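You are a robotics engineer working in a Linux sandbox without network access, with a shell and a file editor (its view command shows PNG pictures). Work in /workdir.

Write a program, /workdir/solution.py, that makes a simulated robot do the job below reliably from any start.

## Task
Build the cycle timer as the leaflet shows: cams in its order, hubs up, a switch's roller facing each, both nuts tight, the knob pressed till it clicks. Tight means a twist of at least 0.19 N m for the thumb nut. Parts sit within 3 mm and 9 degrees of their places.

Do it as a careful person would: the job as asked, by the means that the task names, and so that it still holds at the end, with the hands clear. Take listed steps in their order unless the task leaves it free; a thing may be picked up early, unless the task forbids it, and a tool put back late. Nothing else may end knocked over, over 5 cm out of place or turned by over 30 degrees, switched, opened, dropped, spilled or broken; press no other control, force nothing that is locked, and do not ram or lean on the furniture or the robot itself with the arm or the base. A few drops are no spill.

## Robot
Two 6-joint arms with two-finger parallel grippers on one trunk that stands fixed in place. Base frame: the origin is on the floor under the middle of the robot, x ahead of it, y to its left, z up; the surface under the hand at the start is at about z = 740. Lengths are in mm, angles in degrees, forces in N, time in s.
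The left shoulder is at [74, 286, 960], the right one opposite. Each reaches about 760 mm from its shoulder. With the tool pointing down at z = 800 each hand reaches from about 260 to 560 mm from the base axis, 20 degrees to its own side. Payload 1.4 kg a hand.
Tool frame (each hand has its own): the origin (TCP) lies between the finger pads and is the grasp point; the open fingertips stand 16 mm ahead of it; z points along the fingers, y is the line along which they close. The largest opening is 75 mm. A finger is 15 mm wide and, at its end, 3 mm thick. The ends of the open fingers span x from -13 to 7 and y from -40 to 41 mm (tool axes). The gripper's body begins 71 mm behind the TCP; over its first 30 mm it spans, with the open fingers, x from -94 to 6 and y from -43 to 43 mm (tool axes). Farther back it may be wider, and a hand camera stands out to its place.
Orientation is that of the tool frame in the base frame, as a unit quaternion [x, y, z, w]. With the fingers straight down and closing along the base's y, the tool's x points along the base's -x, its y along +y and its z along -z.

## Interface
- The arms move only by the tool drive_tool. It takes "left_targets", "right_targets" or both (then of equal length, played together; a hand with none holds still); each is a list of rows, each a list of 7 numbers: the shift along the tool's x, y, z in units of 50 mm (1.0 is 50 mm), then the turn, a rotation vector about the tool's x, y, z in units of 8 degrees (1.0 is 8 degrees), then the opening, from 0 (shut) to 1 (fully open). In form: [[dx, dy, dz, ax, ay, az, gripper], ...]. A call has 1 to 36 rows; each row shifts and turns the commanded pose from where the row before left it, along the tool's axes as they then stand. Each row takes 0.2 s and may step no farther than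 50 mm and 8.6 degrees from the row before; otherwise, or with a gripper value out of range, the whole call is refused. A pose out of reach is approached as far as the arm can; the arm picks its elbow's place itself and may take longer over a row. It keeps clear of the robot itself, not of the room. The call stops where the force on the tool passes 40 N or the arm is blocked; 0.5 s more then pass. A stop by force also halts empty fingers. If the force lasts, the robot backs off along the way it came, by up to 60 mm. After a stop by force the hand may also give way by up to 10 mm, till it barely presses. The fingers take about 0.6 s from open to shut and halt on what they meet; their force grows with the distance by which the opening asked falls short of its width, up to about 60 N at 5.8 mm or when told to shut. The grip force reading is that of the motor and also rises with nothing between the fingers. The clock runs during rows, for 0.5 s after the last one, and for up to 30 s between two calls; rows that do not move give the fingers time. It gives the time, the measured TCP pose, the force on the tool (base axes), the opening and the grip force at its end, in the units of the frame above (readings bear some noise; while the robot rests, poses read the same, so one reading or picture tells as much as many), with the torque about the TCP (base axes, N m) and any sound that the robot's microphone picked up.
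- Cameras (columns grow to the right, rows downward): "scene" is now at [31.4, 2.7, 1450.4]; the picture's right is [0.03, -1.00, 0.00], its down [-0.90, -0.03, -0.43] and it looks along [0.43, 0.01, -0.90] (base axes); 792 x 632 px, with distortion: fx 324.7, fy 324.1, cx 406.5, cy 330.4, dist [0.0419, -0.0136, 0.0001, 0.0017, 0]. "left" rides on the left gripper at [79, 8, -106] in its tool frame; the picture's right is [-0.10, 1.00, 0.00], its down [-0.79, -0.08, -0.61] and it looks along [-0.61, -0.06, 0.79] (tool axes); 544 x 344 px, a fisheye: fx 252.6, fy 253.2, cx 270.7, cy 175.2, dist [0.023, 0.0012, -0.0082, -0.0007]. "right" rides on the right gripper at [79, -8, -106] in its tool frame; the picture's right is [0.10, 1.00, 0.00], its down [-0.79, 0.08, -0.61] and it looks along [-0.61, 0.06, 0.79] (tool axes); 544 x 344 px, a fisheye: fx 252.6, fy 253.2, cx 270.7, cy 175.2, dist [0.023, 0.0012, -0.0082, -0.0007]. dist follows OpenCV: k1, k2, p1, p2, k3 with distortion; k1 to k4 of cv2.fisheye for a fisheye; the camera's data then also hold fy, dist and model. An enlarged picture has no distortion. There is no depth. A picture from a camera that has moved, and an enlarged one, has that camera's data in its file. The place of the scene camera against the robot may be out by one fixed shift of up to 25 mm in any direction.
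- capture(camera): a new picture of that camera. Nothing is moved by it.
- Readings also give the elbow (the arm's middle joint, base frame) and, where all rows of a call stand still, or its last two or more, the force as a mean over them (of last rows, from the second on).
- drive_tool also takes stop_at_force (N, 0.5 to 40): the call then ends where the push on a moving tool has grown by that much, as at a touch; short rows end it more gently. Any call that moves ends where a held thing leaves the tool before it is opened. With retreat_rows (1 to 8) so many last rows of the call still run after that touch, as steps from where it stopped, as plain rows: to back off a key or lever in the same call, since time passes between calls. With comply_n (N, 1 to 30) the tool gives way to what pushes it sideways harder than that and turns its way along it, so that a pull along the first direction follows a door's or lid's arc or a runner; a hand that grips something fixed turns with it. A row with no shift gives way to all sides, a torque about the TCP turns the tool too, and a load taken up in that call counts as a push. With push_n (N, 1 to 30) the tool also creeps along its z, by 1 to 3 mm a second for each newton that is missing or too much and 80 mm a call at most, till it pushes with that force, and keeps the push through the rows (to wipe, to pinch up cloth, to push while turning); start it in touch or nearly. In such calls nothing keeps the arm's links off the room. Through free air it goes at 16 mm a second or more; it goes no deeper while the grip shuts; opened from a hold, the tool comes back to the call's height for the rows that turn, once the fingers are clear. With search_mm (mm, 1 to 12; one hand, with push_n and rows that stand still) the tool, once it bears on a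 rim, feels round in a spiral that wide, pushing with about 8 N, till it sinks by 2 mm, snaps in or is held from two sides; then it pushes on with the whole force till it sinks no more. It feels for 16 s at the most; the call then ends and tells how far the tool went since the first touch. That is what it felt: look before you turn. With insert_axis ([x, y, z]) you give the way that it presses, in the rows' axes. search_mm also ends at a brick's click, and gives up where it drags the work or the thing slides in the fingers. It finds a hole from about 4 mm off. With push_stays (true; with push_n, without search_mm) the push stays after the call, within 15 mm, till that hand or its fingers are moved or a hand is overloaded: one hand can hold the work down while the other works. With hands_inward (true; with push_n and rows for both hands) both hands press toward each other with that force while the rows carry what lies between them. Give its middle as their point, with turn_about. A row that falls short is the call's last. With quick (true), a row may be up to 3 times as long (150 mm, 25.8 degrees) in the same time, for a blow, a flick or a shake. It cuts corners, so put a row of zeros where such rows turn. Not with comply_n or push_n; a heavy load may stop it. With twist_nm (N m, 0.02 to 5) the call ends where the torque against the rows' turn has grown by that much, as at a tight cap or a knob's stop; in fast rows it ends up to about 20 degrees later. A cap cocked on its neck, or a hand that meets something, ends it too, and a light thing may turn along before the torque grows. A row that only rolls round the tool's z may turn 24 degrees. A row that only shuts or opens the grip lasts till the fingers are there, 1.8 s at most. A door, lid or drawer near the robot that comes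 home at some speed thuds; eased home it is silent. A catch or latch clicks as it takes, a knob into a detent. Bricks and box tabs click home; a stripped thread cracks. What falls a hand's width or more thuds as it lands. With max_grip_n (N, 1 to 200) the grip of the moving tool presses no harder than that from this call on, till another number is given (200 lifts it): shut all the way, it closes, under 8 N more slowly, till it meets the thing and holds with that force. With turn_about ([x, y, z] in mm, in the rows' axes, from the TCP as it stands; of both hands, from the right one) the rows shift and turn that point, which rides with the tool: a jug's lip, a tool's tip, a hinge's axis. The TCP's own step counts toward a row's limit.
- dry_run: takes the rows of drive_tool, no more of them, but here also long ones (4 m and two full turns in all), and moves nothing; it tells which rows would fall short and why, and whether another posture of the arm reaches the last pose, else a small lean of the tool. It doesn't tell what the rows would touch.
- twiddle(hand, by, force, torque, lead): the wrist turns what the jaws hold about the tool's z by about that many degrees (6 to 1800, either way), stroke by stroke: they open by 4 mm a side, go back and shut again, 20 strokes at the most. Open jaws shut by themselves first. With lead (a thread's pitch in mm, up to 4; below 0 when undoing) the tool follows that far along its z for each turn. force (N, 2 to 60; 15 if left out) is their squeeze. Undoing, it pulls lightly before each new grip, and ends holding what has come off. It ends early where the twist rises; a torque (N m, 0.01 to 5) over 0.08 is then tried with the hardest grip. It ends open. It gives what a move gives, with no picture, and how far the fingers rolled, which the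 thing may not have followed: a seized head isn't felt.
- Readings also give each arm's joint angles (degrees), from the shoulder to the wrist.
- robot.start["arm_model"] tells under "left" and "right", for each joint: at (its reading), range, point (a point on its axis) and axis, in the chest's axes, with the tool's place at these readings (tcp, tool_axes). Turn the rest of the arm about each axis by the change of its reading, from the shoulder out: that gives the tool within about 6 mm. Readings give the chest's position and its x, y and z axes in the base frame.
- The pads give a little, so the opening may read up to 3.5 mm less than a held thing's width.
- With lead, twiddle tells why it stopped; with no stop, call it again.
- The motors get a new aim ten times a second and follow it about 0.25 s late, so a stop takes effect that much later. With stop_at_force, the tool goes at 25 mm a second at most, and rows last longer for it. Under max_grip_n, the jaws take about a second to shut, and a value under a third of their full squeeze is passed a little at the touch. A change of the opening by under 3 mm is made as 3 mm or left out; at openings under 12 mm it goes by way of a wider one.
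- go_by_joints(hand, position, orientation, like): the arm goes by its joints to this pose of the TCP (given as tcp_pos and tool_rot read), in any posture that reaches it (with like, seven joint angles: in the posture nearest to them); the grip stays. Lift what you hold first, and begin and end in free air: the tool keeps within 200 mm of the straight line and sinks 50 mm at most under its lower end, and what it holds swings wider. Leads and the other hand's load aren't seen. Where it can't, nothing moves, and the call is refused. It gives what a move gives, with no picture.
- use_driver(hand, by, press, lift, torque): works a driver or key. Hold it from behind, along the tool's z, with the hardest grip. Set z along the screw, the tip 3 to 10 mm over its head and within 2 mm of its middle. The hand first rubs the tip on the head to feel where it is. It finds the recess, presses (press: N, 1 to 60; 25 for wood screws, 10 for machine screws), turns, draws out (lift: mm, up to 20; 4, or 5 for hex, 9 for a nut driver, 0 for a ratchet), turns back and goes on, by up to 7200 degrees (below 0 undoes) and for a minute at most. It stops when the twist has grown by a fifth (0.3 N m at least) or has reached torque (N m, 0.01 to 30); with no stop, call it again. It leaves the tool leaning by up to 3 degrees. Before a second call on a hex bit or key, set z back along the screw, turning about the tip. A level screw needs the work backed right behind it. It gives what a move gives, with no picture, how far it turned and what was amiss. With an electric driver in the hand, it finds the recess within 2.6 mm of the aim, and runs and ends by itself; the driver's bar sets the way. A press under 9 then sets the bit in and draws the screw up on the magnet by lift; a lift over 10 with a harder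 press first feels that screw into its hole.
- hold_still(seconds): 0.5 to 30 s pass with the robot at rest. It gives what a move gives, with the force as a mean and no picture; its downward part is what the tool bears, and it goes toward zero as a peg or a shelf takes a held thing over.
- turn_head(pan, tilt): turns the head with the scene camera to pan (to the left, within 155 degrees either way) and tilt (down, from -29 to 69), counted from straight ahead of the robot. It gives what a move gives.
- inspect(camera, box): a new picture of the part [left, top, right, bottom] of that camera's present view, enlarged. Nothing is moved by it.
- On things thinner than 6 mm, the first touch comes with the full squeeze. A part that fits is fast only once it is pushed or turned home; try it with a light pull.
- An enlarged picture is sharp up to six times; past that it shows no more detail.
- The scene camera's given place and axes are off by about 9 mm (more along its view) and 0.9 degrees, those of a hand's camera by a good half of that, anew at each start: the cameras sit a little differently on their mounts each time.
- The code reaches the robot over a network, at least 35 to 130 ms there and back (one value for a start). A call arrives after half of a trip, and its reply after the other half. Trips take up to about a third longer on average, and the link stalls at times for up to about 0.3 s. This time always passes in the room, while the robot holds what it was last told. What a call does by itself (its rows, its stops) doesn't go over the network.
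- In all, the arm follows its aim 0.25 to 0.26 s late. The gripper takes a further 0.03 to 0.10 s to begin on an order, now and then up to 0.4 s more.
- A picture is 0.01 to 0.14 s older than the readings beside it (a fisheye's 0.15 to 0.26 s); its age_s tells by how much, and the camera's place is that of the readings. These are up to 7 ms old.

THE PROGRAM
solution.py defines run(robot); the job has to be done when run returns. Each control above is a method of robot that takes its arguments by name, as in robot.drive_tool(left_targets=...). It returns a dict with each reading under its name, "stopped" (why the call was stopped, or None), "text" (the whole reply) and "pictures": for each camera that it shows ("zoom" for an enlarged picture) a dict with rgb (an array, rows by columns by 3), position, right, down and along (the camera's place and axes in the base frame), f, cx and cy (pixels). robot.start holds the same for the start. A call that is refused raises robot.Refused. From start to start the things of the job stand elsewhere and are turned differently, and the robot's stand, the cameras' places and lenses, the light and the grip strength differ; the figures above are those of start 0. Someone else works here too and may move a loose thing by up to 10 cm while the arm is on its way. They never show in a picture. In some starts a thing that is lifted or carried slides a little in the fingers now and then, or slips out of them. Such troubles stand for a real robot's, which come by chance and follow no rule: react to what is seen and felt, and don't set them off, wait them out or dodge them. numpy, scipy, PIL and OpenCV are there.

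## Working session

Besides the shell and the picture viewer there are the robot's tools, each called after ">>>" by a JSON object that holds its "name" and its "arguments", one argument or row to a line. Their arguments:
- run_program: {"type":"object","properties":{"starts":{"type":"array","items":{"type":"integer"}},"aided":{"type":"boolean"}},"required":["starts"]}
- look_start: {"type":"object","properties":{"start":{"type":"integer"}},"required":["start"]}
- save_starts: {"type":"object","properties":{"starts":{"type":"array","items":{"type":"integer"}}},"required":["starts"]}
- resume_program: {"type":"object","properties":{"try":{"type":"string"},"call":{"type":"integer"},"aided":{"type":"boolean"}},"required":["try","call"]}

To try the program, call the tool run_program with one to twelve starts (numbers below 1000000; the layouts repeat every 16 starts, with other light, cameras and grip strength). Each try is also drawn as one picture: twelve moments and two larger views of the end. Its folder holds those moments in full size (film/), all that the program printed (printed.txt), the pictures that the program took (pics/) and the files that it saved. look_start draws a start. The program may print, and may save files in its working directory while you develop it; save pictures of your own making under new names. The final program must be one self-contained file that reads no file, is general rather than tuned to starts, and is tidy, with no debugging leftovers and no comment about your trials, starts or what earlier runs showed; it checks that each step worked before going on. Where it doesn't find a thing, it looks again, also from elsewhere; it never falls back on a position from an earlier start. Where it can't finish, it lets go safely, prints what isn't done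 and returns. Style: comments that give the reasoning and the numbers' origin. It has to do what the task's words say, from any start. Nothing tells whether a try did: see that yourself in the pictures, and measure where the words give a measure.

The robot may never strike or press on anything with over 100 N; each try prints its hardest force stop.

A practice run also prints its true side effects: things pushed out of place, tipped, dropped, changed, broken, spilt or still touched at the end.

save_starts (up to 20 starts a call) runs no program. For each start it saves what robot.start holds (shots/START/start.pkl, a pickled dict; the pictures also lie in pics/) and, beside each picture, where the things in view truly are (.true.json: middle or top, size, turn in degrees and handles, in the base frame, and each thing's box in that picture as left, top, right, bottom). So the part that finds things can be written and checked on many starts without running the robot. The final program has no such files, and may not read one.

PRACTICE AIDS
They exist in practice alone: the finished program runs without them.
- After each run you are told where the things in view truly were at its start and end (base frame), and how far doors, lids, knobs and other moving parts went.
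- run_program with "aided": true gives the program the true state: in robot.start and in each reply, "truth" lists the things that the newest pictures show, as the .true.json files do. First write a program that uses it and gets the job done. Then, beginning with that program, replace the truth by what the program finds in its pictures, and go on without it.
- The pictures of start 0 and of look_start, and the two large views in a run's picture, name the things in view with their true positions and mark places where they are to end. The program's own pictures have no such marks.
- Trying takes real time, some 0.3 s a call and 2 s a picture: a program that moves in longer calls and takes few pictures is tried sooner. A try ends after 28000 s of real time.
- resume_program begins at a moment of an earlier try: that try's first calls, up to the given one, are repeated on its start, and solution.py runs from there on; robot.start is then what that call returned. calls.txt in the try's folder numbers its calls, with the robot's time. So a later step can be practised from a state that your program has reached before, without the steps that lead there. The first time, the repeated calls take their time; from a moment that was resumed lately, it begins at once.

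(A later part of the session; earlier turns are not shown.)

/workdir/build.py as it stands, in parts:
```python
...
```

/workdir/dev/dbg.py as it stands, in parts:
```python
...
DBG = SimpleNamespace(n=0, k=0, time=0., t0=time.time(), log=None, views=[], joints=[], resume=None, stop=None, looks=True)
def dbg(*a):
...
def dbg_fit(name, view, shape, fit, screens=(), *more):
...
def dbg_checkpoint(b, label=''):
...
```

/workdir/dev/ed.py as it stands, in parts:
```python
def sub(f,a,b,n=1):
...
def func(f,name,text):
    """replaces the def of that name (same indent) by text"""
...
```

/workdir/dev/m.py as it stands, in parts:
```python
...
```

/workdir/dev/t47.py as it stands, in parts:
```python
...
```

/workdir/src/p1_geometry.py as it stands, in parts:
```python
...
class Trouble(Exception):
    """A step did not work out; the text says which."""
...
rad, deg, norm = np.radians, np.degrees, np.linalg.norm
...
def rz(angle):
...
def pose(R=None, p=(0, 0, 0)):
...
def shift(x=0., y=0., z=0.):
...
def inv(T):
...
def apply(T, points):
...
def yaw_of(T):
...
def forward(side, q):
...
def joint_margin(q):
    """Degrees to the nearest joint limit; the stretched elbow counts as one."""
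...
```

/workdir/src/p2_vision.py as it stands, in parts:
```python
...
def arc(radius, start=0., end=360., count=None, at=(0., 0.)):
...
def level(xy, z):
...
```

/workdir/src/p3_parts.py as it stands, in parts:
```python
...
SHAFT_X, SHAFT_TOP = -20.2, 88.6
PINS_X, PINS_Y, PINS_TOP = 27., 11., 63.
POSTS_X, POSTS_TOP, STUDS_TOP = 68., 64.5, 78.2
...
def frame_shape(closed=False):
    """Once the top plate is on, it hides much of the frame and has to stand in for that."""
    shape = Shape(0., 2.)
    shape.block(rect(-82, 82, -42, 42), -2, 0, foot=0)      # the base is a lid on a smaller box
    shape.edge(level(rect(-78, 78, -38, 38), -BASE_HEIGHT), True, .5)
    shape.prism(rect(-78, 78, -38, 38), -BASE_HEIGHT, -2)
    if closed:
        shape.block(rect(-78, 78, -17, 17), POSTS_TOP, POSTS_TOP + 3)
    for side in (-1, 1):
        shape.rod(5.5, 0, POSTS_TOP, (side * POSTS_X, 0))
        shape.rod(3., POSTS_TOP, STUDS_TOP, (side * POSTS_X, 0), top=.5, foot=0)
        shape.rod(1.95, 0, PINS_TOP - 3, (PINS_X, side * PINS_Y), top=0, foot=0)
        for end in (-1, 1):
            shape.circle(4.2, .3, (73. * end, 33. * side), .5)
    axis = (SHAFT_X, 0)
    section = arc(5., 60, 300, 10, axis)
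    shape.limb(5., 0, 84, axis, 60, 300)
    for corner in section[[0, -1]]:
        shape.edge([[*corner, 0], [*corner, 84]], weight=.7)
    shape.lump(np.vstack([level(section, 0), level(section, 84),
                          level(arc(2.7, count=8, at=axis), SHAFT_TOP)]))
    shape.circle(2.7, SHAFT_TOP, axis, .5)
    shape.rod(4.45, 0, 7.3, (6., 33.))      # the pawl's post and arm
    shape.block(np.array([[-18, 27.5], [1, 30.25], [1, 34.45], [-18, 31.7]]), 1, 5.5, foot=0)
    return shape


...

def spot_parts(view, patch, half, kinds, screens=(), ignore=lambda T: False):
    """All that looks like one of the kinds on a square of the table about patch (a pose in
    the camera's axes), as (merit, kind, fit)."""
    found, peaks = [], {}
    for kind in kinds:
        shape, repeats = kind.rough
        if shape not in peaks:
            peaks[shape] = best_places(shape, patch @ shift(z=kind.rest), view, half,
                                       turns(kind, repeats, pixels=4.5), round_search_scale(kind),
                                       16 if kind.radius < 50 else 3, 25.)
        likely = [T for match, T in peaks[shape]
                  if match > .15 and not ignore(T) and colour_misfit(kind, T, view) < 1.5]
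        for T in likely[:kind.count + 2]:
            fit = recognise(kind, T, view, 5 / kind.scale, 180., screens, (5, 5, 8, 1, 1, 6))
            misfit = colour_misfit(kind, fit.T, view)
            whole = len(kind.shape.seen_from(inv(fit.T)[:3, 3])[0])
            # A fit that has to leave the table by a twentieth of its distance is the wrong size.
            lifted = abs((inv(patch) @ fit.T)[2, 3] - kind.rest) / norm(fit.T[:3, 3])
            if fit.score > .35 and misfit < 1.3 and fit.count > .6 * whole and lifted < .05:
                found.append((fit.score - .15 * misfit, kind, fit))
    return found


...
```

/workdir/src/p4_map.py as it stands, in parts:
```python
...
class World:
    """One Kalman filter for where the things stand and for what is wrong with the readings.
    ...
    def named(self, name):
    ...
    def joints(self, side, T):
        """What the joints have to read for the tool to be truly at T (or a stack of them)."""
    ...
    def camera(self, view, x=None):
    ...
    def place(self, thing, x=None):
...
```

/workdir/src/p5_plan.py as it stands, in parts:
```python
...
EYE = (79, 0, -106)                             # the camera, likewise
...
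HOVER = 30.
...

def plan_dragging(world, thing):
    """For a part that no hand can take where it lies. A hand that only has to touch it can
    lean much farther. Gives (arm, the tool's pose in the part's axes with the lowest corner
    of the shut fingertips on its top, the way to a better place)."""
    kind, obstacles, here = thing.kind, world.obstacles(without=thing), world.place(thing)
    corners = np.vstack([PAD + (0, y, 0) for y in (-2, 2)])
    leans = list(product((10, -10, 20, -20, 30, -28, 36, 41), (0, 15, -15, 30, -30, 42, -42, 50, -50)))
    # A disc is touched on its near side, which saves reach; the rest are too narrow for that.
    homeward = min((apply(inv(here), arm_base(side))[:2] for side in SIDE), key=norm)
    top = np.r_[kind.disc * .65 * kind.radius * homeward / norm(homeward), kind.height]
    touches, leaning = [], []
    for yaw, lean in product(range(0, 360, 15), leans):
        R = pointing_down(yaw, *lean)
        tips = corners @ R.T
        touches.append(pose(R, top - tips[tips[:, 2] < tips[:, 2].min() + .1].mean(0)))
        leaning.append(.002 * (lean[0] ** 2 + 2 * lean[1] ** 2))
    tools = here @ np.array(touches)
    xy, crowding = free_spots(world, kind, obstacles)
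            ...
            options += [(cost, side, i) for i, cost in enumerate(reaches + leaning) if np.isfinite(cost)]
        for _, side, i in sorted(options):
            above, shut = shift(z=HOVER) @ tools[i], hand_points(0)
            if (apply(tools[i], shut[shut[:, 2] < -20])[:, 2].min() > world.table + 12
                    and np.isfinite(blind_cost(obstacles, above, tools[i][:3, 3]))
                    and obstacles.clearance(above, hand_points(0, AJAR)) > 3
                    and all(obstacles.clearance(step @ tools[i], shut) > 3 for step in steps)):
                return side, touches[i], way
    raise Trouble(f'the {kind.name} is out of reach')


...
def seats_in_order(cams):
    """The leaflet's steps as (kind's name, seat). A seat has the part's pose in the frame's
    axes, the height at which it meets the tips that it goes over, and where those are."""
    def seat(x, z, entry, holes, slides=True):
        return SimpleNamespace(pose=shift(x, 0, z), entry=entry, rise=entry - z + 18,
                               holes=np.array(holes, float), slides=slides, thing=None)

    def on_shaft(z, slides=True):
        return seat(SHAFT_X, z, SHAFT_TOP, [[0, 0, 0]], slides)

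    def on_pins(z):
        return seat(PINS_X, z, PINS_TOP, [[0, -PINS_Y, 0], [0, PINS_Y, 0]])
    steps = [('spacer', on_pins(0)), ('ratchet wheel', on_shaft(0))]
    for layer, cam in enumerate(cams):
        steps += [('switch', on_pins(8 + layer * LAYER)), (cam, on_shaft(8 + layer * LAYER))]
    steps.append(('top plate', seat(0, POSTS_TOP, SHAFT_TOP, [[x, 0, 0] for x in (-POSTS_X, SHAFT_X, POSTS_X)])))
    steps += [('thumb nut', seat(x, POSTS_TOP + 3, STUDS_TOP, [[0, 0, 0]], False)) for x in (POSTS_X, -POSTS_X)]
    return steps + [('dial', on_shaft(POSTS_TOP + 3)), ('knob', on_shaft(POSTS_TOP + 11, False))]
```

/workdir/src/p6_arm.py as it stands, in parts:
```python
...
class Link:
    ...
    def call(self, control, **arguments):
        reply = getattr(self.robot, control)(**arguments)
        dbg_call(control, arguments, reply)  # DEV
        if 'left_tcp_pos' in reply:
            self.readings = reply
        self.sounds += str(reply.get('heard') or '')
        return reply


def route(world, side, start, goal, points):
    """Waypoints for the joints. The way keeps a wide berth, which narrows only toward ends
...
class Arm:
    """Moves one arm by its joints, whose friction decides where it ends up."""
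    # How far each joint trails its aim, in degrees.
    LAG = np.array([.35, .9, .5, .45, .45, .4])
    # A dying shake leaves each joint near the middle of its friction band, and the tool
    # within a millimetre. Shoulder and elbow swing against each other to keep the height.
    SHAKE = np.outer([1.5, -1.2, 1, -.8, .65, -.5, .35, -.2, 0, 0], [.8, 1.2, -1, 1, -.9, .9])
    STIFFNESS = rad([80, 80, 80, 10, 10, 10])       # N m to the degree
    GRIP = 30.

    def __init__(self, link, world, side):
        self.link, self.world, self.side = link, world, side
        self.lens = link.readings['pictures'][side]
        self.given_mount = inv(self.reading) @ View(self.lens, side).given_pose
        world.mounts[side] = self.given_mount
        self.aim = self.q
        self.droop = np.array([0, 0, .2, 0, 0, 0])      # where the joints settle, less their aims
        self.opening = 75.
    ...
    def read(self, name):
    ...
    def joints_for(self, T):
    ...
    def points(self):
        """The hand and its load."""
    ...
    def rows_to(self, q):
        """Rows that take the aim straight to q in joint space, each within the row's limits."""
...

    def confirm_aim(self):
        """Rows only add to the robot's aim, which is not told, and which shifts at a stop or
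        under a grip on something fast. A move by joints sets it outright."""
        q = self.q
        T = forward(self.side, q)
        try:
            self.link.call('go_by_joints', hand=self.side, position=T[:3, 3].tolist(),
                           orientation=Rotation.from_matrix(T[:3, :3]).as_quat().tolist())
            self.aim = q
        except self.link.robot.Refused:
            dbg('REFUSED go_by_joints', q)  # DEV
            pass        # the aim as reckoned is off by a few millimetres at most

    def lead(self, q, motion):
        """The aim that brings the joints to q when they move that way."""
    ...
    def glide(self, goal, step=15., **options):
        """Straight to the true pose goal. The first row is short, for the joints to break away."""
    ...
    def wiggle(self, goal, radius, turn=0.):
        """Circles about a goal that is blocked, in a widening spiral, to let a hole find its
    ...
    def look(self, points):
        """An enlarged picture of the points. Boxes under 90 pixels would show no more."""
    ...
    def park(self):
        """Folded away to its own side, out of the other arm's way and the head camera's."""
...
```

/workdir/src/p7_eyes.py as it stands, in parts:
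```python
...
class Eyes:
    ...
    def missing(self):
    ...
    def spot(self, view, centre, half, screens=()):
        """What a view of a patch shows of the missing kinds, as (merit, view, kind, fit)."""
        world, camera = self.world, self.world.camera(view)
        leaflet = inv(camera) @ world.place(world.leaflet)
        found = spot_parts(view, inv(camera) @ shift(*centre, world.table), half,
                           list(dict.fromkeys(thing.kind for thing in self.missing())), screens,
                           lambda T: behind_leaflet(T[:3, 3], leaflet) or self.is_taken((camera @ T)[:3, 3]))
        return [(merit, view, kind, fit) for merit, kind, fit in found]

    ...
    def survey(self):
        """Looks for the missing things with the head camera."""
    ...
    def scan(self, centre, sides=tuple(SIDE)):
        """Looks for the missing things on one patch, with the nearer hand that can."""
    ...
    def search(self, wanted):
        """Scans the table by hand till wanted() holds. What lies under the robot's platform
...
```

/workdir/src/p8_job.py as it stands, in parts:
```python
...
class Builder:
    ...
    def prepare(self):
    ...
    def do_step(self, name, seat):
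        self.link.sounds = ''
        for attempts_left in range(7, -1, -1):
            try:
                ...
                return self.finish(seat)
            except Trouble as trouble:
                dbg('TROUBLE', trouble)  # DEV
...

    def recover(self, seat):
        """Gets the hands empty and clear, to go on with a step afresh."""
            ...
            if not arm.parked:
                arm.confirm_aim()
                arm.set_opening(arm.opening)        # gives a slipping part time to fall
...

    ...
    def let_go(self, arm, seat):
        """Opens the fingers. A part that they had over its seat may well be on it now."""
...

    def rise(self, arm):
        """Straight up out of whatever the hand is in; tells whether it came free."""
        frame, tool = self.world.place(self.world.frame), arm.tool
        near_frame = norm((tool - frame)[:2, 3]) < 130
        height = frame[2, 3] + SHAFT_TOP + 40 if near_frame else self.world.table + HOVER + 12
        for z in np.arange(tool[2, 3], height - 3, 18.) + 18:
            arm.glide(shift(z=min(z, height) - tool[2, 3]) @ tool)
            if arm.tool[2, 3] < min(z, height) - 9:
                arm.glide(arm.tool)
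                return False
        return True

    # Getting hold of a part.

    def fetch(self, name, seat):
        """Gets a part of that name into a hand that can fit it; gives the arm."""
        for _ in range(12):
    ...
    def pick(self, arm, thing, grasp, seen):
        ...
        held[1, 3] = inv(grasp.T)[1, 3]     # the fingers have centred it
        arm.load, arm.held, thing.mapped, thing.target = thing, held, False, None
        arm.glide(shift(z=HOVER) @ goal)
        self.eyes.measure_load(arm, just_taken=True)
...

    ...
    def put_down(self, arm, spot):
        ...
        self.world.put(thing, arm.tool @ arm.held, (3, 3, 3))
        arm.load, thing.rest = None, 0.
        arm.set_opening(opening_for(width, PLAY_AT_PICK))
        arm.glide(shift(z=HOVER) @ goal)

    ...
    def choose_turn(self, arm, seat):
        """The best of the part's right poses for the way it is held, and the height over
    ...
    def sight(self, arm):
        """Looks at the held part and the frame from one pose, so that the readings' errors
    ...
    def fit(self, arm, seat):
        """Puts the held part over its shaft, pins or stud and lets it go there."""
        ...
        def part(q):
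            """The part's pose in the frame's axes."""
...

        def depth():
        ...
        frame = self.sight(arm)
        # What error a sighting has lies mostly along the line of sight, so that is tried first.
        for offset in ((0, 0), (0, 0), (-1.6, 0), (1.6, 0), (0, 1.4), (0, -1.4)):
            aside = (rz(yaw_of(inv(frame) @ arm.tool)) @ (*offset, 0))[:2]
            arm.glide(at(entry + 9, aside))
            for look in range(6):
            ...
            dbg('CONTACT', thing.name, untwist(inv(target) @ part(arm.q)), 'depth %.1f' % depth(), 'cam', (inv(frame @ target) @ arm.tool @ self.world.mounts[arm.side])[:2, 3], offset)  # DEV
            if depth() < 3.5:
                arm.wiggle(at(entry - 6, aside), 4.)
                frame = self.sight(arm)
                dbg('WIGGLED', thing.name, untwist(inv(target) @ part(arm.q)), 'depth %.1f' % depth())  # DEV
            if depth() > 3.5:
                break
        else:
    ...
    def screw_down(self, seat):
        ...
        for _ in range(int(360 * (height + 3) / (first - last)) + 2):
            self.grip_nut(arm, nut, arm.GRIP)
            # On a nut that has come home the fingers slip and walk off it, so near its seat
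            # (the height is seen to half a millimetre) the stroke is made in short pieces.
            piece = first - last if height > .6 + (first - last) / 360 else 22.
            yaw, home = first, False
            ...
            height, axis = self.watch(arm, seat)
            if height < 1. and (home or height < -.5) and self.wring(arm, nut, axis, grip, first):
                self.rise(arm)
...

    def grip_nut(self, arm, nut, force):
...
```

```bash
cd /workdir/dev; cat > st.py <<'E'
import sys,re,glob,numpy as np
for r in sorted(sum((glob.glob('/workdir/runs/%s_*'%a) for a in sys.argv[1:]),[])):
    o='';last=None
    for l in open(r+'/dbg.txt'):
        m=re.search(r'(CONTACT|WIGGLED) (.*?) \[(.*?)\] depth (\S+)( cam \[(.*?)\])?',l)
        if not m: continue
        d=np.array(m[3].split(),float)
        if m[6]: c=np.array(m[6].split(),float); c/=np.linalg.norm(c)
        a,b=d[:2]@c,d[1]*c[0]-d[0]*c[1]
        ok=float(m[4])>3.5
        if last is None: o+=m[2][:2]
        o+=('w' if m[1][0]=='W' else '')+('(%.1f,%.1f) '%(a,b) if ok else ('x[%.1f,%.1f]'%(a,b) if m[1][0]=='C' else ''))
        last=None if ok else 1
    print(r[-7:],o)
E
python3 st.py 022
```

```text
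start33 spx[0.1,2.2]w(0.3,-0.7) ra(0.4,-0.0) sw(-0.2,-0.0) bl(-0.1,0.4) sw(-1.9,-0.6) gr(-0.8,-0.6) swx[-0.2,-0.1]wx[-0.0,1.1]w(-2.7,-1.4) ye(0.1,-0.1) swx[-0.2,-0.1]w(-2.6,0.2) re(-0.1,-0.4) swx[-1.1,0.1]wx[0.2,0.6]w(-2.4,0.1) wh(-0.5,-0.6) to(0.5,-0.4) thx[-0.8,-1.4]w(-1.1,-1.4) th(-0.1,-0.3) dix[-2.2,0.0]wx[-0.6,0.6]wx[-2.9,0.6]w(1.4,-0.4) kn(0.7,-0.8) 
start34 sp(-0.2,-0.7) ra(0.4,0.5) sw(-0.6,-0.6) bl(-0.4,0.6) swx[0.7,0.9]w(-0.8,-0.7) gr(-0.4,0.6) sw(0.2,0.6) ye(-0.8,-0.1) sw(0.1,0.8) re(0.3,-0.6) sw(-1.3,0.5) wh(-0.2,0.4) to(0.4,-1.0) th(0.6,-0.0) th(0.0,-0.4) di(-0.3,-0.9) kn(1.5,-0.1) 
start36 sp(-1.0,-0.0) ra(0.3,0.0) sw(-1.3,0.2) bl(-0.4,-0.0) sw(-1.0,-0.4) gr(-1.2,0.2) sw(-0.4,-0.9) ye(0.5,-0.5) sw(-0.3,-0.7) re(-0.3,0.2) sw(-0.5,-0.7) wh(-0.0,-0.5) to(-0.9,-0.7) th(0.1,-1.4) th(0.5,-0.4) di(0.2,-0.0) kn(0.1,-0.1) 
start43 sp(0.3,-0.5) ra(0.5,0.1) sw(-0.1,-0.2) bl(0.5,-0.4) sw(0.0,-0.1) gr(-0.3,-0.5) sw(-0.2,-0.5) ye(0.1,0.2) sw(0.4,-0.2) re(-0.2,-0.6) sw(0.6,0.3) wh(0.1,-0.3) to(1.6,-0.0) th(1.3,-0.5) 
```

```bash
cd /workdir/dev; python3 m.py 022_start33 cols=3 w=520 0237_load 0238_meas 0269_load 0813_load 0814_meas 0829_load
```

```text
6
```

View /workdir/pics/a.png

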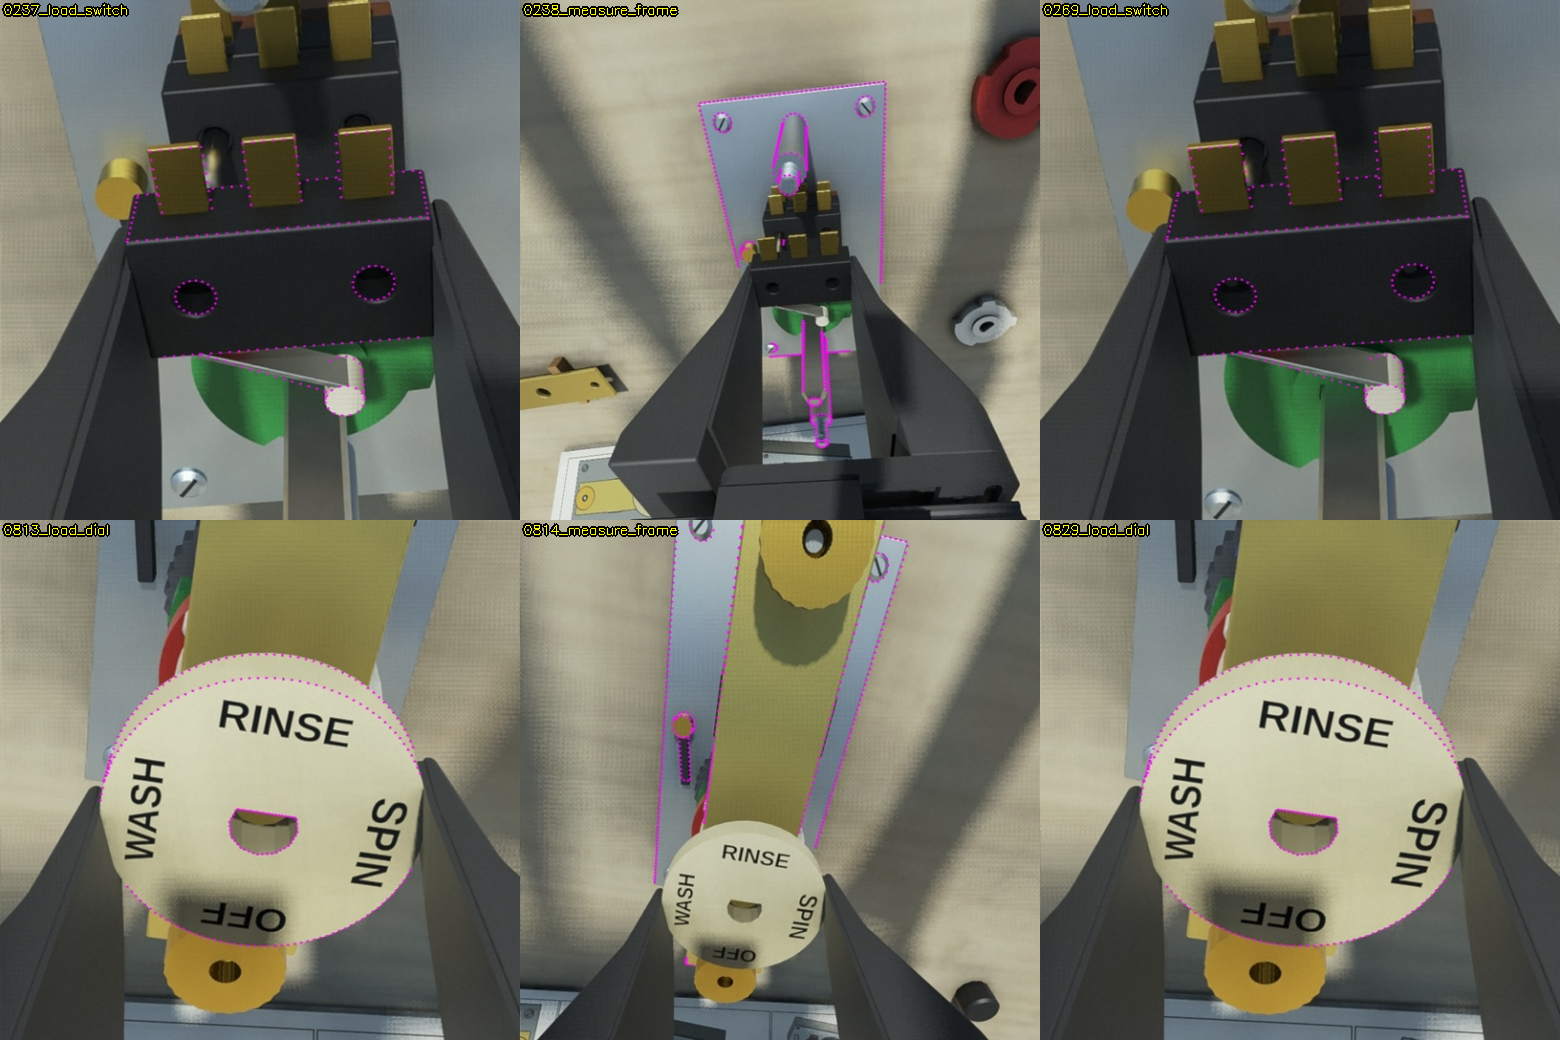

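```bash
cd /workdir/dev; sed -i "s/'x\[%.1f,%.1f\]'%(a,b)/'x[%.1f,%.1f;%s]'%(a,b,m[4])/; s/if m\[1\]\[0\]=='C' else ''))/if m[1][0]=='C' else m[4]))/" st.py; python3 st.py 013 014 015 020 | python3 -c "
import sys
for l in sys.stdin: print(l[:8],' '.join(w for w in l.split() if 'x[' in w))"; grep -h -E "CONTACT|WIGGLED" ../runs/02[02]_*/dbg.txt | python3 -c "
import sys,re,collections
d=collections.defaultdict(list)
for l in sys.stdin:
    m=re.search(r'(CONTACT|WIGGLED) (.*?) \[(.*?)\] depth (\S+)',l)
    if float(m[4])>2.5: d[m[2].split()[-1]].append(float(m[4]))
for k in d: print(k,sorted(d[k])[:8])"
```

```text
_start1  
_start1  
start12  
_start3  
_start6  
_start1  blx[-0.6,1.6;2.7]w(-0.3,-0.3)
start12  spx[-2.0,-1.6;1.4]w0.7x[-0.1,-1.1;1.0]w(-2.3,0.1) swx[-0.0,0.0;0.7]w(-1.8,0.9) swx[-0.1,-2.0;0.5]w0.7(-1.3,-0.1)
_start3  spx[0.2,1.3;1.7]w(-2.8,0.3) swx[0.8,-0.4;1.1]w(-1.1,0.3) swx[0.1,-0.0;1.3]w(-2.1,-0.2)
_start6  spx[0.0,-0.8;0.4]w(-1.6,-0.2) swx[0.1,0.4;1.8]w1.8x[0.6,0.2;1.8]w2.2x[0.6,0.8;2.2]w2.0(-1.6,0.9)
_start0  thx[0.7,-1.0;-1.4]w-0.4x[0.9,-1.3;-1.1]w-0.7x[0.9,0.1;-0.5]w-0.6x[0.6,-0.7;-0.9]w-0.9x[-0.1,-0.8;-1.4]w-1.0x[0.3,-0.8;-1.2]w-0.7x[0.4,-0.3;-0.7]w-0.2x[0.2,-0.1;-1.0]w-0.4(0.5,-0.1)
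start12  thx[0.9,1.7;0.4]w0.7x[4.0,3.0;1.0]w1.1x[4.6,4.0;-0.3]w0.5x[5.5,4.2;0.9]w(0.2,0.2)
_start4  tox[-1.3,0.9;0.5]w0.6x[-0.4,0.4;0.2]w0.1x[0.7,-0.1;0.3]w0.5x[0.7,2.2;0.6]w-1.0x[0.1,0.6;0.4]w0.9x[-0.8,0.7;0.3]w0.5x[-0.2,-0.4;0.4]w1.5x[-0.4,0.9;0.2]w-0.1x[-0.2,1.7;0.4]w1.5x[0.9,2.4;0.8]w-0.1x[-0.1,1.0;0.7]w0.9x[-0.8,0.6;0.4]w0.5x[0.5,0.9;0.4]w0.9x[-0.0,0.3;0.5]w0.3x[0.3,0.0;-0.1]w0.0x[-0.5,0.1;0.5]w0.9
_start9  
plate [7.6, 8.0, 8.2, 8.6, 9.8, 10.0, 11.7]
dial [6.3, 6.8, 7.6, 9.3, 10.1, 10.8]
knob [4.9, 6.4, 7.3, 8.4, 8.4, 8.5]
nut [2.9, 3.5, 4.1, 4.2, 4.3, 4.3, 4.5, 4.6]
spacer [10.0, 10.4, 10.7, 10.8]
wheel [6.2, 6.5, 7.3, 8.5]
switch [7.0, 7.0, 7.7, 8.1, 8.4, 8.4, 8.9, 9.0]
cam [5.2, 7.2, 7.2, 7.9, 8.2, 8.6, 8.7, 8.7]
```

```bash
cd /workdir; python3 - <<'E'
import glob,re
for f in sorted(glob.glob('runs/*/dbg.txt')):
    n=0;out=[]
    for l in open(f):
        w=l.split()
        if len(w)>3 and w[2]=='grip' and float(w[3])>10: n+=1; t=float(w[1])
        if len(w)>3 and w[2]=='plan': name=w[3]
        if 'STOPPED' in l and 'left the tool' in l:
            side='left' if 'left hand' in l else 'right'
            m=re.search(side+r'_tcp_pos: (\[.*?\])',l)
            out.append('%s #%d +%.1fs %s %s'%(name,n,float(w[1])-t,' '.join(w[5:8]),m and m[1]))
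        m=re.search(r'fit load (.*) score (\S+) n \d+ \[(.*?)\]',l)
        if m:
            d=[float(x) for x in m[3].split()]
            if max(map(abs,d[:3]))>3.5 or max(map(abs,d[3:]))>4.5: out.append('slide %s #%d +%.0fs %s'%(m[1],n,float(w[1])-t,[round(x) for x in d]))
    if n>3: print(f[5:-8],n,out[:9])
E
```

```text
014_start1 7 ['slide switch #7 +1s [-8, 4, -1, -1, 0, -3]']
014_start12 4 ['slide ratchet wheel #3 +4s [0, 0, 0, 0, 0, 10]', 'slide ratchet wheel #3 +8s [0, 0, 0, 0, 0, -10]']
014_start6 7 []
015_start1 20 ['top #18 +6.7s in row 18 [442.5, 176.0, 938.0]', 'top #19 +5.0s in row 7 [467.4, 197.9, 896.1]']
015_start12 21 ['slide spacer #1 +1s [-4, 0, -1, 0, 1, 0]']
015_start3 18 []
015_start6 15 []
020_start0 8 ['slide dial #3 +8s [0, 0, 0, 0, 0, 6]', 'slide dial #3 +12s [0, 0, 0, 0, 0, -7]', 'slide dial #3 +17s [0, 0, 0, 0, 0, 5]']
020_start12 6 []
020_start4 7 ['slide top plate #1 +2s [-1, 0, 0, 0, 0, -10]']
020_start9 7 []
022_start33 21 []
022_start34 25 ['slide switch #6 +2s [4, 0, -3, 1, 0, 0]']
022_start36 25 ['switch #3 +2.3s (left hand): the [338.5, -72.3, 793.4]', 'top #18 +6.3s in row 12 None', 'top #19 +7.6s in row 19 [540.0, 171.8, 896.1]']
022_start43 17 ['thumb #17 +300.2s in row 20 [434.1, 192.6, 864.8]', 'thumb #17 +884.3s in row 22 [429.3, 188.4, 864.7]']
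```

```bash
cd /workdir; awk '/STEP 12/{p=1} p' runs/015_start1/dbg.txt | grep -v -E "settle|route|learn|stroke|measure frame|survey" | cut -c1-150 | head -42; for r in runs/015_* runs/02[02]_*; do awk '/plan top/{p=1} p' $r/dbg.txt | grep -m4 -E "plan top|pick off|grip|fit load" | cut -c13-100 | tr '\n' '|' | sed 's/top plate//g; s/  */ /g'; echo; done
```

```text
 387  644.7 ==== STEP 12 top plate  real 1293 cpu 67
 387  644.7 plan top plate right cost 23.3 0 (0, -14) [592.65 -55.74] [340.  60.]
 390  656.1 fit measure top plate score 0.77 n 392 misfit 0.40 spread [2.32 2.62 1.58 0.34 0.33 0.6 ]
 393  662.0 pick off [-1.    2.46 -3.54 -0.54  0.05  0.09]
 394  664.0 grip 32.90 34.00 27.50
 396  665.4 fit load top plate score 0.80 n 286 [-1.67 -2.18  0.45 -0.16 -0.68  0.4 ]
 400  675.0 plan top plate left cost 1.6 180 (0, 0) [340.51  57.85] None
 403  688.6 fit measure top plate score 0.80 n 392 misfit 1.19 spread [3.4  3.43 0.91 0.26 0.25 3.02]
 406  694.6 pick off [-1.1   0.99 -1.75  0.19 -0.12 -0.14]
 407  696.6 grip 33.20 34.00 27.40
 409  698.0 fit load top plate score 0.74 n 270 [ 1.08 -0.15  0.18  0.15  0.87  0.17]
 409  698.0 turn cost 0.74 short 1.00
 410  703.3 STOPPED drive_tool stopped in row 18 (left hand): the held thing left the tool; the commanded pose is now the measured one | time: 703.3 l
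 410  703.3 TROUBLE the left arm was stopped: stopped in row 18 (left hand): the held thing left the tool; the commanded pose is now the measured one
 415  707.2 fit spot top plate score 0.75 n 330 0.65 [419.59 111.78 745.85] -177.49
 415  707.2 plan top plate left cost 3.2 180 (0, 0) [421.1 111.8] None
 417  710.2 fit measure top plate score 0.79 n 314 misfit 0.47 spread [2.22 2.11 0.89 0.25 0.26 0.54]
 420  716.1 pick off [-3.27 -2.65 -1.16  0.03 -0.31  0.06]
 421  717.9 grip 33.50 34.00 25.70
 423  719.3 fit load top plate score 0.83 n 274 [ 0.86  0.21 -0.33 -0.15  0.23  0.08]
 423  719.3 turn cost 0.77 short 1.00
 424  722.9 STOPPED drive_tool stopped in row 7 (left hand): the held thing left the tool; the commanded pose is now the measured one | time: 722.9 le
 424  722.9 TROUBLE the left arm was stopped: stopped in row 7 (left hand): the held thing left the tool; the commanded pose is now the measured one
 437  732.2 fit spot top plate score 0.85 n 336 0.81 [435.74  50.46 749.94] -175.45
 437  732.2 plan top plate left cost 1.6 180 (0, 0) [442.26  51.04] None
 439  741.7 fit measure top plate score 0.84 n 392 misfit 0.54 spread [2.14 1.94 0.91 0.26 0.26 0.48]
 442  747.6 pick off [-3.43 -0.37 -1.51  0.36 -0.48 -0.03]
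 443  749.4 grip 33.50 34.00 25.50
 445  750.9 fit load top plate score 0.84 n 277 [ 0.11  0.23 -0.04  0.14  0.11 -0.07]
 445  750.9 turn cost 0.76 short 1.00
 447  753.1 fit load top plate score 0.73 n 275 [-0.02 -0.25  0.66  0.39 -0.44 -0.09]
 450  757.3 fit load top plate score 0.74 n 279 [-0.02 -0.02 -0.77  0.05  0.59 -0.13]
 450  757.3 miss 3.51 [-2.86 -1.74 22.59 -0.01  1.11 -0.23] height 3.4
 452  760.2 fit load top plate score 0.73 n 277 [ 0.01  0.   -0.02  0.2   0.11  0.03]
 452  760.2 miss 1.51 [-1.4  -0.52 22.6   0.3   0.36  0.04] height 2.6
 454  763.1 fit load top plate score 0.76 n 277 [ 0.01  0.02 -0.18 -0.03  0.07  0.04]
 454  763.1 miss 1.83 [-1.72  0.57 22.6   0.04  0.3  -0.05] height 6.4
 456  766.0 fit load top plate score 0.77 n 279 [-0.    0.03  0.   -0.1  -0.01 -0.03]
 456  766.0 miss 1.79 [-1.75  0.14 22.61 -0.09 -0.02  0.2 ] height 7.0
 458  768.9 fit load top plate score 0.79 n 277 [-0.   -0.02  0.05 -0.09 -0.03  0.01]
 458  768.9 miss 0.74 [-0.65  0.07 22.6  -0.11  0.12 -0.24] height 4.5
 459  770.8 engaged [ 0.75 -0.51 16.57 -0.21 -0.54 -0.11] depth 7.5 [-0.2, 0.5, -0.3]
plan right cost 23.3 0 (0, -14) [592.65 -55.74] [340. 60.]|pick off [-1. 2.46 -3.54 -0.54 0.05 0.09]|grip 32.90 34.00 27.50|fit load score 0.80 n 286 [-1.67 -2.18 0.45 -0.16 -0.68 0.4 ]|
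plan right cost 12.7 0 (0, 0) [ 524.21 -159.03] [340. 120.]|pick off [-0.34 0.52 -2.95 -0.2 0.12 0.03]|grip 33.50 34.00 29.80|fit load score 0.73 n 266 [-0.29 0.17 0.34 -0.01 -0.57 0.06]|
plan left cost 26.6 180 (0, 14) [592.32 43.31] [550. 240.]|pick off [ 3.15 -2.13 -3.01 0.4 -0.04 -0.11]|grip 33.00 34.00 26.60|fit load score 0.71 n 317 [-1.64 -1.14 -0.79 -0.86 -0.17 0.53]|
plan right cost 11.9 180 (0, 0) [475.65 -44.44] [250. 105.]|pick off [-0.58 -1.12 -1.93 0.34 -0.14 0.03]|grip 33.50 34.00 27.30|fit load score 0.61 n 267 [-2.32 -0.03 2.45 0.16 -0.16 0.03]|
plan right cost 34.4 180 (-20, 14) [ 648.84 -148.53] [370. -75.]|plan right cost 25.1 180 (-10, 14) [ 638.9 -158.52] [355. -90.]|pick off [ 0.05 -2.94 -2.98 0.65 -0.03 0.04]|grip 33.10 34.00 26.40|
plan right cost 16.5 0 (0, 0) [ 541.27 -149.75] [ 355. -105.]|plan right cost 18.3 0 (0, 0) [ 522.6 -159.44] [ 355. -105.]|pick off [ 0.41 -0.21 0.23 -0.07 -0.04 -0.14]|grip 33.50 34.00 29.60|
plan right cost 54.9 180 (38, 14) [650.75 -55.9 ] [370. 315.]|plan right cost 50.6 180 (38, 14) [639.07 -51.04] [430. 15.]|plan right cost 50.3 0 (38, 14) [643.28 -55.98] [490. 15.]|pick off [-0.17 -0.03 1.4 -0.07 -0.54 -0.13]|
plan right cost 11.5 180 (0, 0) [470.8 -75.79] [280. -15.]|plan right cost 10.8 180 (0, 0) [466.63 -81.18] [280. -30.]|pick off [-0.34 0.06 1.06 -0.04 -0.06 0.09]|grip 33.60 34.00 29.60|
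plan right cost 22.6 0 (-10, -14) [594.46 -55.07] [355. 45.]|pick off [ 0.79 1.48 -3.26 -0.3 -0.01 0.01]|grip 33.00 34.00 27.00|fit load score 0.76 n 298 [ 2.81 -1.51 0.57 -0.65 -0.03 -1.94]|
plan right cost 18.2 180 (20, 0) [564.83 -99.9 ] [385. 120.]|pick off [-2.15 -0.64 -1.9 0.32 -0.36 -0.2 ]|grip 33.40 34.00 28.60|fit load score 0.73 n 263 [-0.89 0.05 2.22 0.37 0.08 -0.25]|
plan right cost 30.6 0 (-10, -14) [629.77 -44.67] [370. 45.]|pick off [ 0.92 3.07 -2.99 -0.45 0.28 0.28]|grip 33.10 34.00 27.10|fit load score 0.68 n 203 [-0.77 0.09 2.15 0.23 2.29 -1.94]|
plan left cost 15.1 0 (20, 0) [611.03 200.65] None|pick off [ 1.6 0.16 0.87 -0.02 0.11 0.05]|grip 33.30 34.00 29.30|fit load score 0.79 n 261 [-1.4 0.01 -0.55 0.04 0.1 0.08]|
```

```bash
cd /workdir/dev; sed -n 1,58p ../src/p1_geometry.py; cat x4.py
```

```text
"""Builds the cycle timer.

The head camera finds the parts and reads the cams' order off the leaflet. The arms'
readings are some millimetres and degrees off, so every grasp and every fit is aimed with
the hand's camera, by laying edge models of the parts over its pictures. A part that the
fitting arm cannot take the right way round is first set down where it can.

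Lengths are in mm, angles in degrees, forces in N. Poses are 4 x 4 matrices.
"""
from copy import copy
from functools import lru_cache
from itertools import permutations, product
from types import SimpleNamespace

import cv2
import numpy as np
from scipy.spatial import ConvexHull
from scipy.spatial.transform import Rotation


class Trouble(Exception):
    """A step did not work out; the text says which."""


# ---------------------------------------------------------------------------- geometry

rad, deg, norm = np.radians, np.degrees, np.linalg.norm


def rx(angle):
    c, s = np.cos(rad(angle)), np.sin(rad(angle))
    return np.array([[1, 0, 0], [0, c, -s], [0, s, c]])


def ry(angle):
    c, s = np.cos(rad(angle)), np.sin(rad(angle))
    return np.array([[c, 0, s], [0, 1, 0], [-s, 0, c]])


def rz(angle):
    c, s = np.cos(rad(angle)), np.sin(rad(angle))
    return np.array([[c, -s, 0], [s, c, 0], [0, 0, 1]])


def pose(R=None, p=(0, 0, 0)):
    T = np.eye(4)
    if R is not None:
        T[:3, :3] = R
    T[:3, 3] = p
    return T


def shift(x=0., y=0., z=0.):
    return pose(None, (x, y, z))


def inv(T):
    return pose(T[:3, :3].T, -T[:3, :3].T @ T[:3, 3])
def build(self):
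    self.prepare(); dbg_checkpoint(self)
    for name, seat in dict(self.steps[::-1]).items():
        for thing in self.world.named(name):
            for k in range(4):
                if not thing.mapped: self.eyes.find(thing); dbg('found at', self.world.place(thing)[:2, 3])
                if name not in ('switch', 'dial') or plan(self.world, thing, seat): break
                self.drag(thing)
    self.steps = []
Builder.build = build
```

```bash
cd /workdir/dev; cat > e52.py <<'E'
from ed import *
# nuts
sub(8,'''            # On a nut that has come home the fingers slip and walk off it, so near its seat
            # (the height is seen to half a millimetre) the stroke is made in short pieces.
            piece = first - last if height > .6 + (first - last) / 360 else 22.''','''            # On a nut that has come home the fingers slip and walk off it, so near its seat
            # (the height is seen to 2 mm at worst) the stroke is made in short pieces.
            piece = first - last if height > 1.8 + (first - last) / 360 else 29.''')
sub(8,"if height < 1. and (home or height < -.5) and","if height < 3 and (home or height < -1.5) and")
func(8,'rise','''
    def rise(self, arm):
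        """Straight up out of whatever the hand is in; tells whether it came free."""
        frame, tool = self.world.place(self.world.frame), arm.tool
        near_frame = norm((tool - frame)[:2, 3]) < 130
        height = frame[2, 3] + SHAFT_TOP + 40 if near_frame else self.world.table + HOVER + 12
        for z in np.arange(tool[2, 3], height - 3, 18.) + 18:
            goal = shift(z=min(z, height) - tool[2, 3]) @ tool
            if joint_margin(self.world.joints(arm.side, goal)) < -1:
                break       # no higher at this reach; the way on will lead inward
            arm.glide(goal)
            if arm.tool[2, 3] < goal[2, 3] - 9:
                arm.glide(arm.tool)
                return False
        return True
''')
# link
sub(6,'''        reply = getattr(self.robot, control)(**arguments)
''','''        try:
            reply = getattr(self.robot, control)(**arguments)
        except self.robot.Refused as refusal:
            raise Refusal(f'{control} was refused: {refusal}') from refusal
''')
sub(1,'''    """A step did not work out; the text says which."""
''','''    """A step did not work out; the text says which."""


class Refusal(Trouble):
    """The robot would not do it, and nothing has moved."""


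# The last two come of a picture or a pose that leaves nothing to reckon with.
MISHAPS = Trouble, ValueError, cv2.error
''')
func(6,'confirm_aim','''
    def confirm_aim(self):
        """Rows only add to the robot's aim, which is not told, and which shifts at a stop or
        under a grip on something fast. A move by joints sets it outright. If that is refused,
        the aim as reckoned has to do; it is off by a few millimetres at most."""
        q = self.q
        T = forward(self.side, q)
        with suppress(Refusal):
            reply = self.link.call('go_by_joints', hand=self.side, position=T[:3, 3].tolist(),
                                   orientation=Rotation.from_matrix(T[:3, :3]).as_quat().tolist())
            self.aim = q
            if reply['stopped']:
                raise Trouble(f'the {self.side} arm was stopped: {reply["stopped"]}')
''')
sub(1,"from copy import copy\n","from contextlib import suppress\nfrom copy import copy\n")
sub(8,"except Trouble as trouble:","except MISHAPS as trouble:",0)
sub(8,'''            except MISHAPS as trouble:
                dbg('TROUBLE', trouble)  # DEV''','''            except MISHAPS as trouble:
                print(f'At the {name}: {trouble}')
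                dbg('TROUBLE', trouble, '' if isinstance(trouble, Trouble) else traceback.format_exc())  # DEV''')
# grip
sub(6,"    GRIP = 30.\n","    GRIP = 50.      # firm, as all the parts are solid, but the jaws still shut gently\n")
sub(8,"self.grip_nut(arm, nut, arm.GRIP)","self.grip_nut(arm, nut, 30.)")
# blocked contact
sub(3,"PINS_X, PINS_Y, PINS_TOP = 27., 11., 63.","PINS_X, PINS_Y, PINS_TOP = 27., 11., 64.")
sub(3,"PINS_TOP - 3,","PINS_TOP - 4,")
sub(5,'''    axes, the height at which it meets the tips that it goes over, and where those are."""
    def seat(x, z, entry, holes, slides=True):
        return SimpleNamespace(pose=shift(x, 0, z), entry=entry, rise=entry - z + 18,
                               holes=np.array(holes, float), slides=slides, thing=None)
''','''    axes, the height at which it meets the tips that it goes over, where those are, and the
    depth past which it is surely on them."""
    def seat(x, z, entry, holes, slides=True, sure=3.5):
        return SimpleNamespace(pose=shift(x, 0, z), entry=entry, rise=entry - z + 18, sure=sure,
                               holes=np.array(holes, float), slides=slides, thing=None)
''')
sub(5,"[[0, -PINS_Y, 0], [0, PINS_Y, 0]])","[[0, -PINS_Y, 0], [0, PINS_Y, 0]], sure=5.5)")
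sub(8,'''        # What error a sighting has lies mostly along the line of sight, so that is tried first.
        for offset in ((0, 0), (0, 0), (-1.6, 0), (1.6, 0), (0, 1.4), (0, -1.4)):
            aside = (rz(yaw_of(inv(frame) @ arm.tool)) @ (*offset, 0))[:2]
''','''        bias = np.zeros(2)
        for offset in ((0, 0), (0, 0), (-1.6, 0), (1.6, 0), (0, 1.4), (0, -1.4)):
            aside = bias + (rz(yaw_of(inv(frame) @ arm.tool)) @ (*offset, 0))[:2]
''')
sub(8,'''            if depth() < 3.5:
                arm.wiggle(at(entry - 6, aside), 4.)
''','''            if depth() < seat.sure:
                # A sighting errs mostly along the line of sight. A part that is held up is truly
                # at depth 0, so the depth at which it is seen tells by how much.
                ray = part(arm.q)[:3, 3] - apply(inv(frame) @ arm.tool, EYE)
                bias = np.clip(depth(), -3, 3) * ray[:2] / -ray[2]
                arm.wiggle(at(entry - 6, bias), 4.)
''')
sub(8,"            if depth() > 3.5:\n","            if depth() > seat.sure:\n")
# rest
sub(8,'''        arm.load, arm.held, thing.mapped, thing.target = thing, held, False, None
''','''        arm.load, arm.held = thing, held
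        thing.mapped, thing.target, thing.rest = False, None, 0.
''')
sub(8,"        arm.load, thing.rest = None, 0.\n","        arm.load = None\n")
sub(3,'''def spot_parts(view, patch, half, kinds, screens=(), ignore=lambda T: False):
    """All that looks like one of the kinds on a square of the table about patch (a pose in
    the camera's axes), as (merit, kind, fit)."""
    found, peaks = [], {}
    for kind in kinds:''','''def spot_parts(view, patch, half, rests, screens=(), ignore=lambda T: False):
    """All that looks like one of the kinds on a square of the table about patch (a pose in
    the camera's axes), as (merit, kind, fit). Rests gives the kinds, and how high each lies."""
    found, peaks = [], {}
    for kind, rest in rests.items():''')
sub(3,"patch @ shift(z=kind.rest), view, half,","patch @ shift(z=rest), view, half,")
sub(3,"[2, 3] - kind.rest) / norm(fit.T[:3, 3])","[2, 3] - rest) / norm(fit.T[:3, 3])")
sub(7,"list(dict.fromkeys(thing.kind for thing in self.missing())), screens,","{thing.kind: thing.rest for thing in self.missing()}, screens,")
# drag
sub(5,'''def plan_dragging(world, thing):
    """For a part that no hand can take where it lies. A hand that only has to touch it can
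    lean much farther. Gives (arm, the tool's pose in the part's axes with the lowest corner
    of the shut fingertips on its top, the way to a better place)."""
''','''def plan_dragging(world, thing, inward=0.):
    """For a part that no hand can take where it lies. A hand that only has to touch it can
    lean much farther. Gives (arm, the tool's pose in the part's axes with the lowest corner
    of the shut fingertips on its middle, the way to a better place). There the corner hooks
    into a disc's hole; only if that is too far is the disc touched by so much farther inward."""
''')
sub(5,'''    # A disc is touched on its near side, which saves reach; the rest are too narrow for that.
''','')
sub(5,"kind.disc * .65 * kind.radius * homeward","inward * homeward")
sub(5,'''    raise Trouble(f'the {kind.name} is out of reach')''','''    if kind.disc and not inward:
        return plan_dragging(world, thing, .6 * kind.radius)
    raise Trouble(f'the {kind.name} is out of reach')''')
E
python3 e52.py; python3 t47.py; cat > x5.py <<'E'
RNG = np.random.default_rng()
def truth_of(self, name):
    r = self.link.call('capture', camera='scene')
    key = {'dial': 'cycle dial', 'spacer': 'switch spacer', 'switch': 'micro switch'}.get(name, name)
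    return [(t['centre'], t['yaw'], t['tilt']) for t in r.get('truth', []) if t['name'] == key]
def drop_on_way(self, arm, seat):
    thing = arm.load
    target, short = self.choose_turn(arm, seat); thing.target = target
    q = arm.joints_for(self.world.place(self.world.frame) @ shift(z=seat.entry - seat.pose[2, 3] + 22) @ target @ inv(arm.held))
    arm.confirm_aim()
    stops = route(self.world, arm.side, arm.q, q, arm.points())
    rows = [row for a in stops[1:] + [q, q, q] for row in arm.rows_to(a)]
    k = int(RNG.uniform(.35, 1) * (len(rows) - 4))
    for row in rows[k:]: row[6] = (arm.read('width') + 6) / 75
    rows = rows[:k + 4]
    for i in range(0, len(rows), 36): self.link.call('drive_tool', **{arm.side + '_targets': rows[i:i + 36]})
    arm.opening = arm.read('width'); arm.aim = arm.q
    thing.target = None
    self.let_go(arm, seat); self.recover(seat)
    at = thing.last_seen
    self.eyes.scan(at)
    view = arm.look(np.r_[at, 740] + level(arc(150, count=12), 0))
    dbg_fit('dropped ' + thing.name, view, thing.kind.shape, SimpleNamespace(T=inv(self.world.camera(view)) @ self.world.place(thing), score=0., count=0), (), k, len(rows), at, 'mapped', thing.mapped)
    dbg_checkpoint(self, '_%d' % DBG.n)
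    arm.park()
    dbg('TRUTH', thing.name, [t for t in truth_of(self, thing.name) if norm(np.array(t[0][:2]) - at) < 200])
    if not thing.mapped: self.eyes.survey()
    return thing
def build(self):
    self.prepare(); dbg_checkpoint(self)
    seats = dict(self.steps[::-1])
    for name in ['top plate'] * 3 + list(RNG.permutation(['switch', 'red cam', 'thumb nut', 'knob'])[:3]):
        if all(not t.mapped for t in self.world.named(name)): continue
        try:
            thing = drop_on_way(self, self.fetch(name, seats[name]), seats[name])
            if not thing.mapped: thing.last_seen = None
        except MISHAPS as t:
            dbg('TROUBLE', t, traceback.format_exc()[-300:]); self.recover(seats[name])
    self.steps = []
Builder.build = build
E
cd ..; python3 build.py looks=0 extra=x5.py
```

```text
0 1 left [-138.    0.] 43 [  -5.   83.   36.   19.    2. -107.]
0 0 left [-198.   90.] 53 [ -5.  79.  43.   9. -25.  85.]
10 1 left [-103.   30.] 51 [ -7.  82.  40.  10. -17.  92.]
10 0 left [-193.   90.] 53 [ -5.  85.  33.  15. -25.  86.]
20 1 left [-113.   30.] 51 [ -7.  79.  45.   8. -17.  92.]
20 0 left [-188.   90.] 51 [ -7.  79.  45.   8. -17.  92.]
30 1 left [-123.   30.] 51 [ -7.  84.  35.  13. -17.  92.]
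30 0 left [-198.   90.] 51 [ -7.  84.  35.  13. -17.  92.]
40 1 none
40 0 none
2570 lines
```

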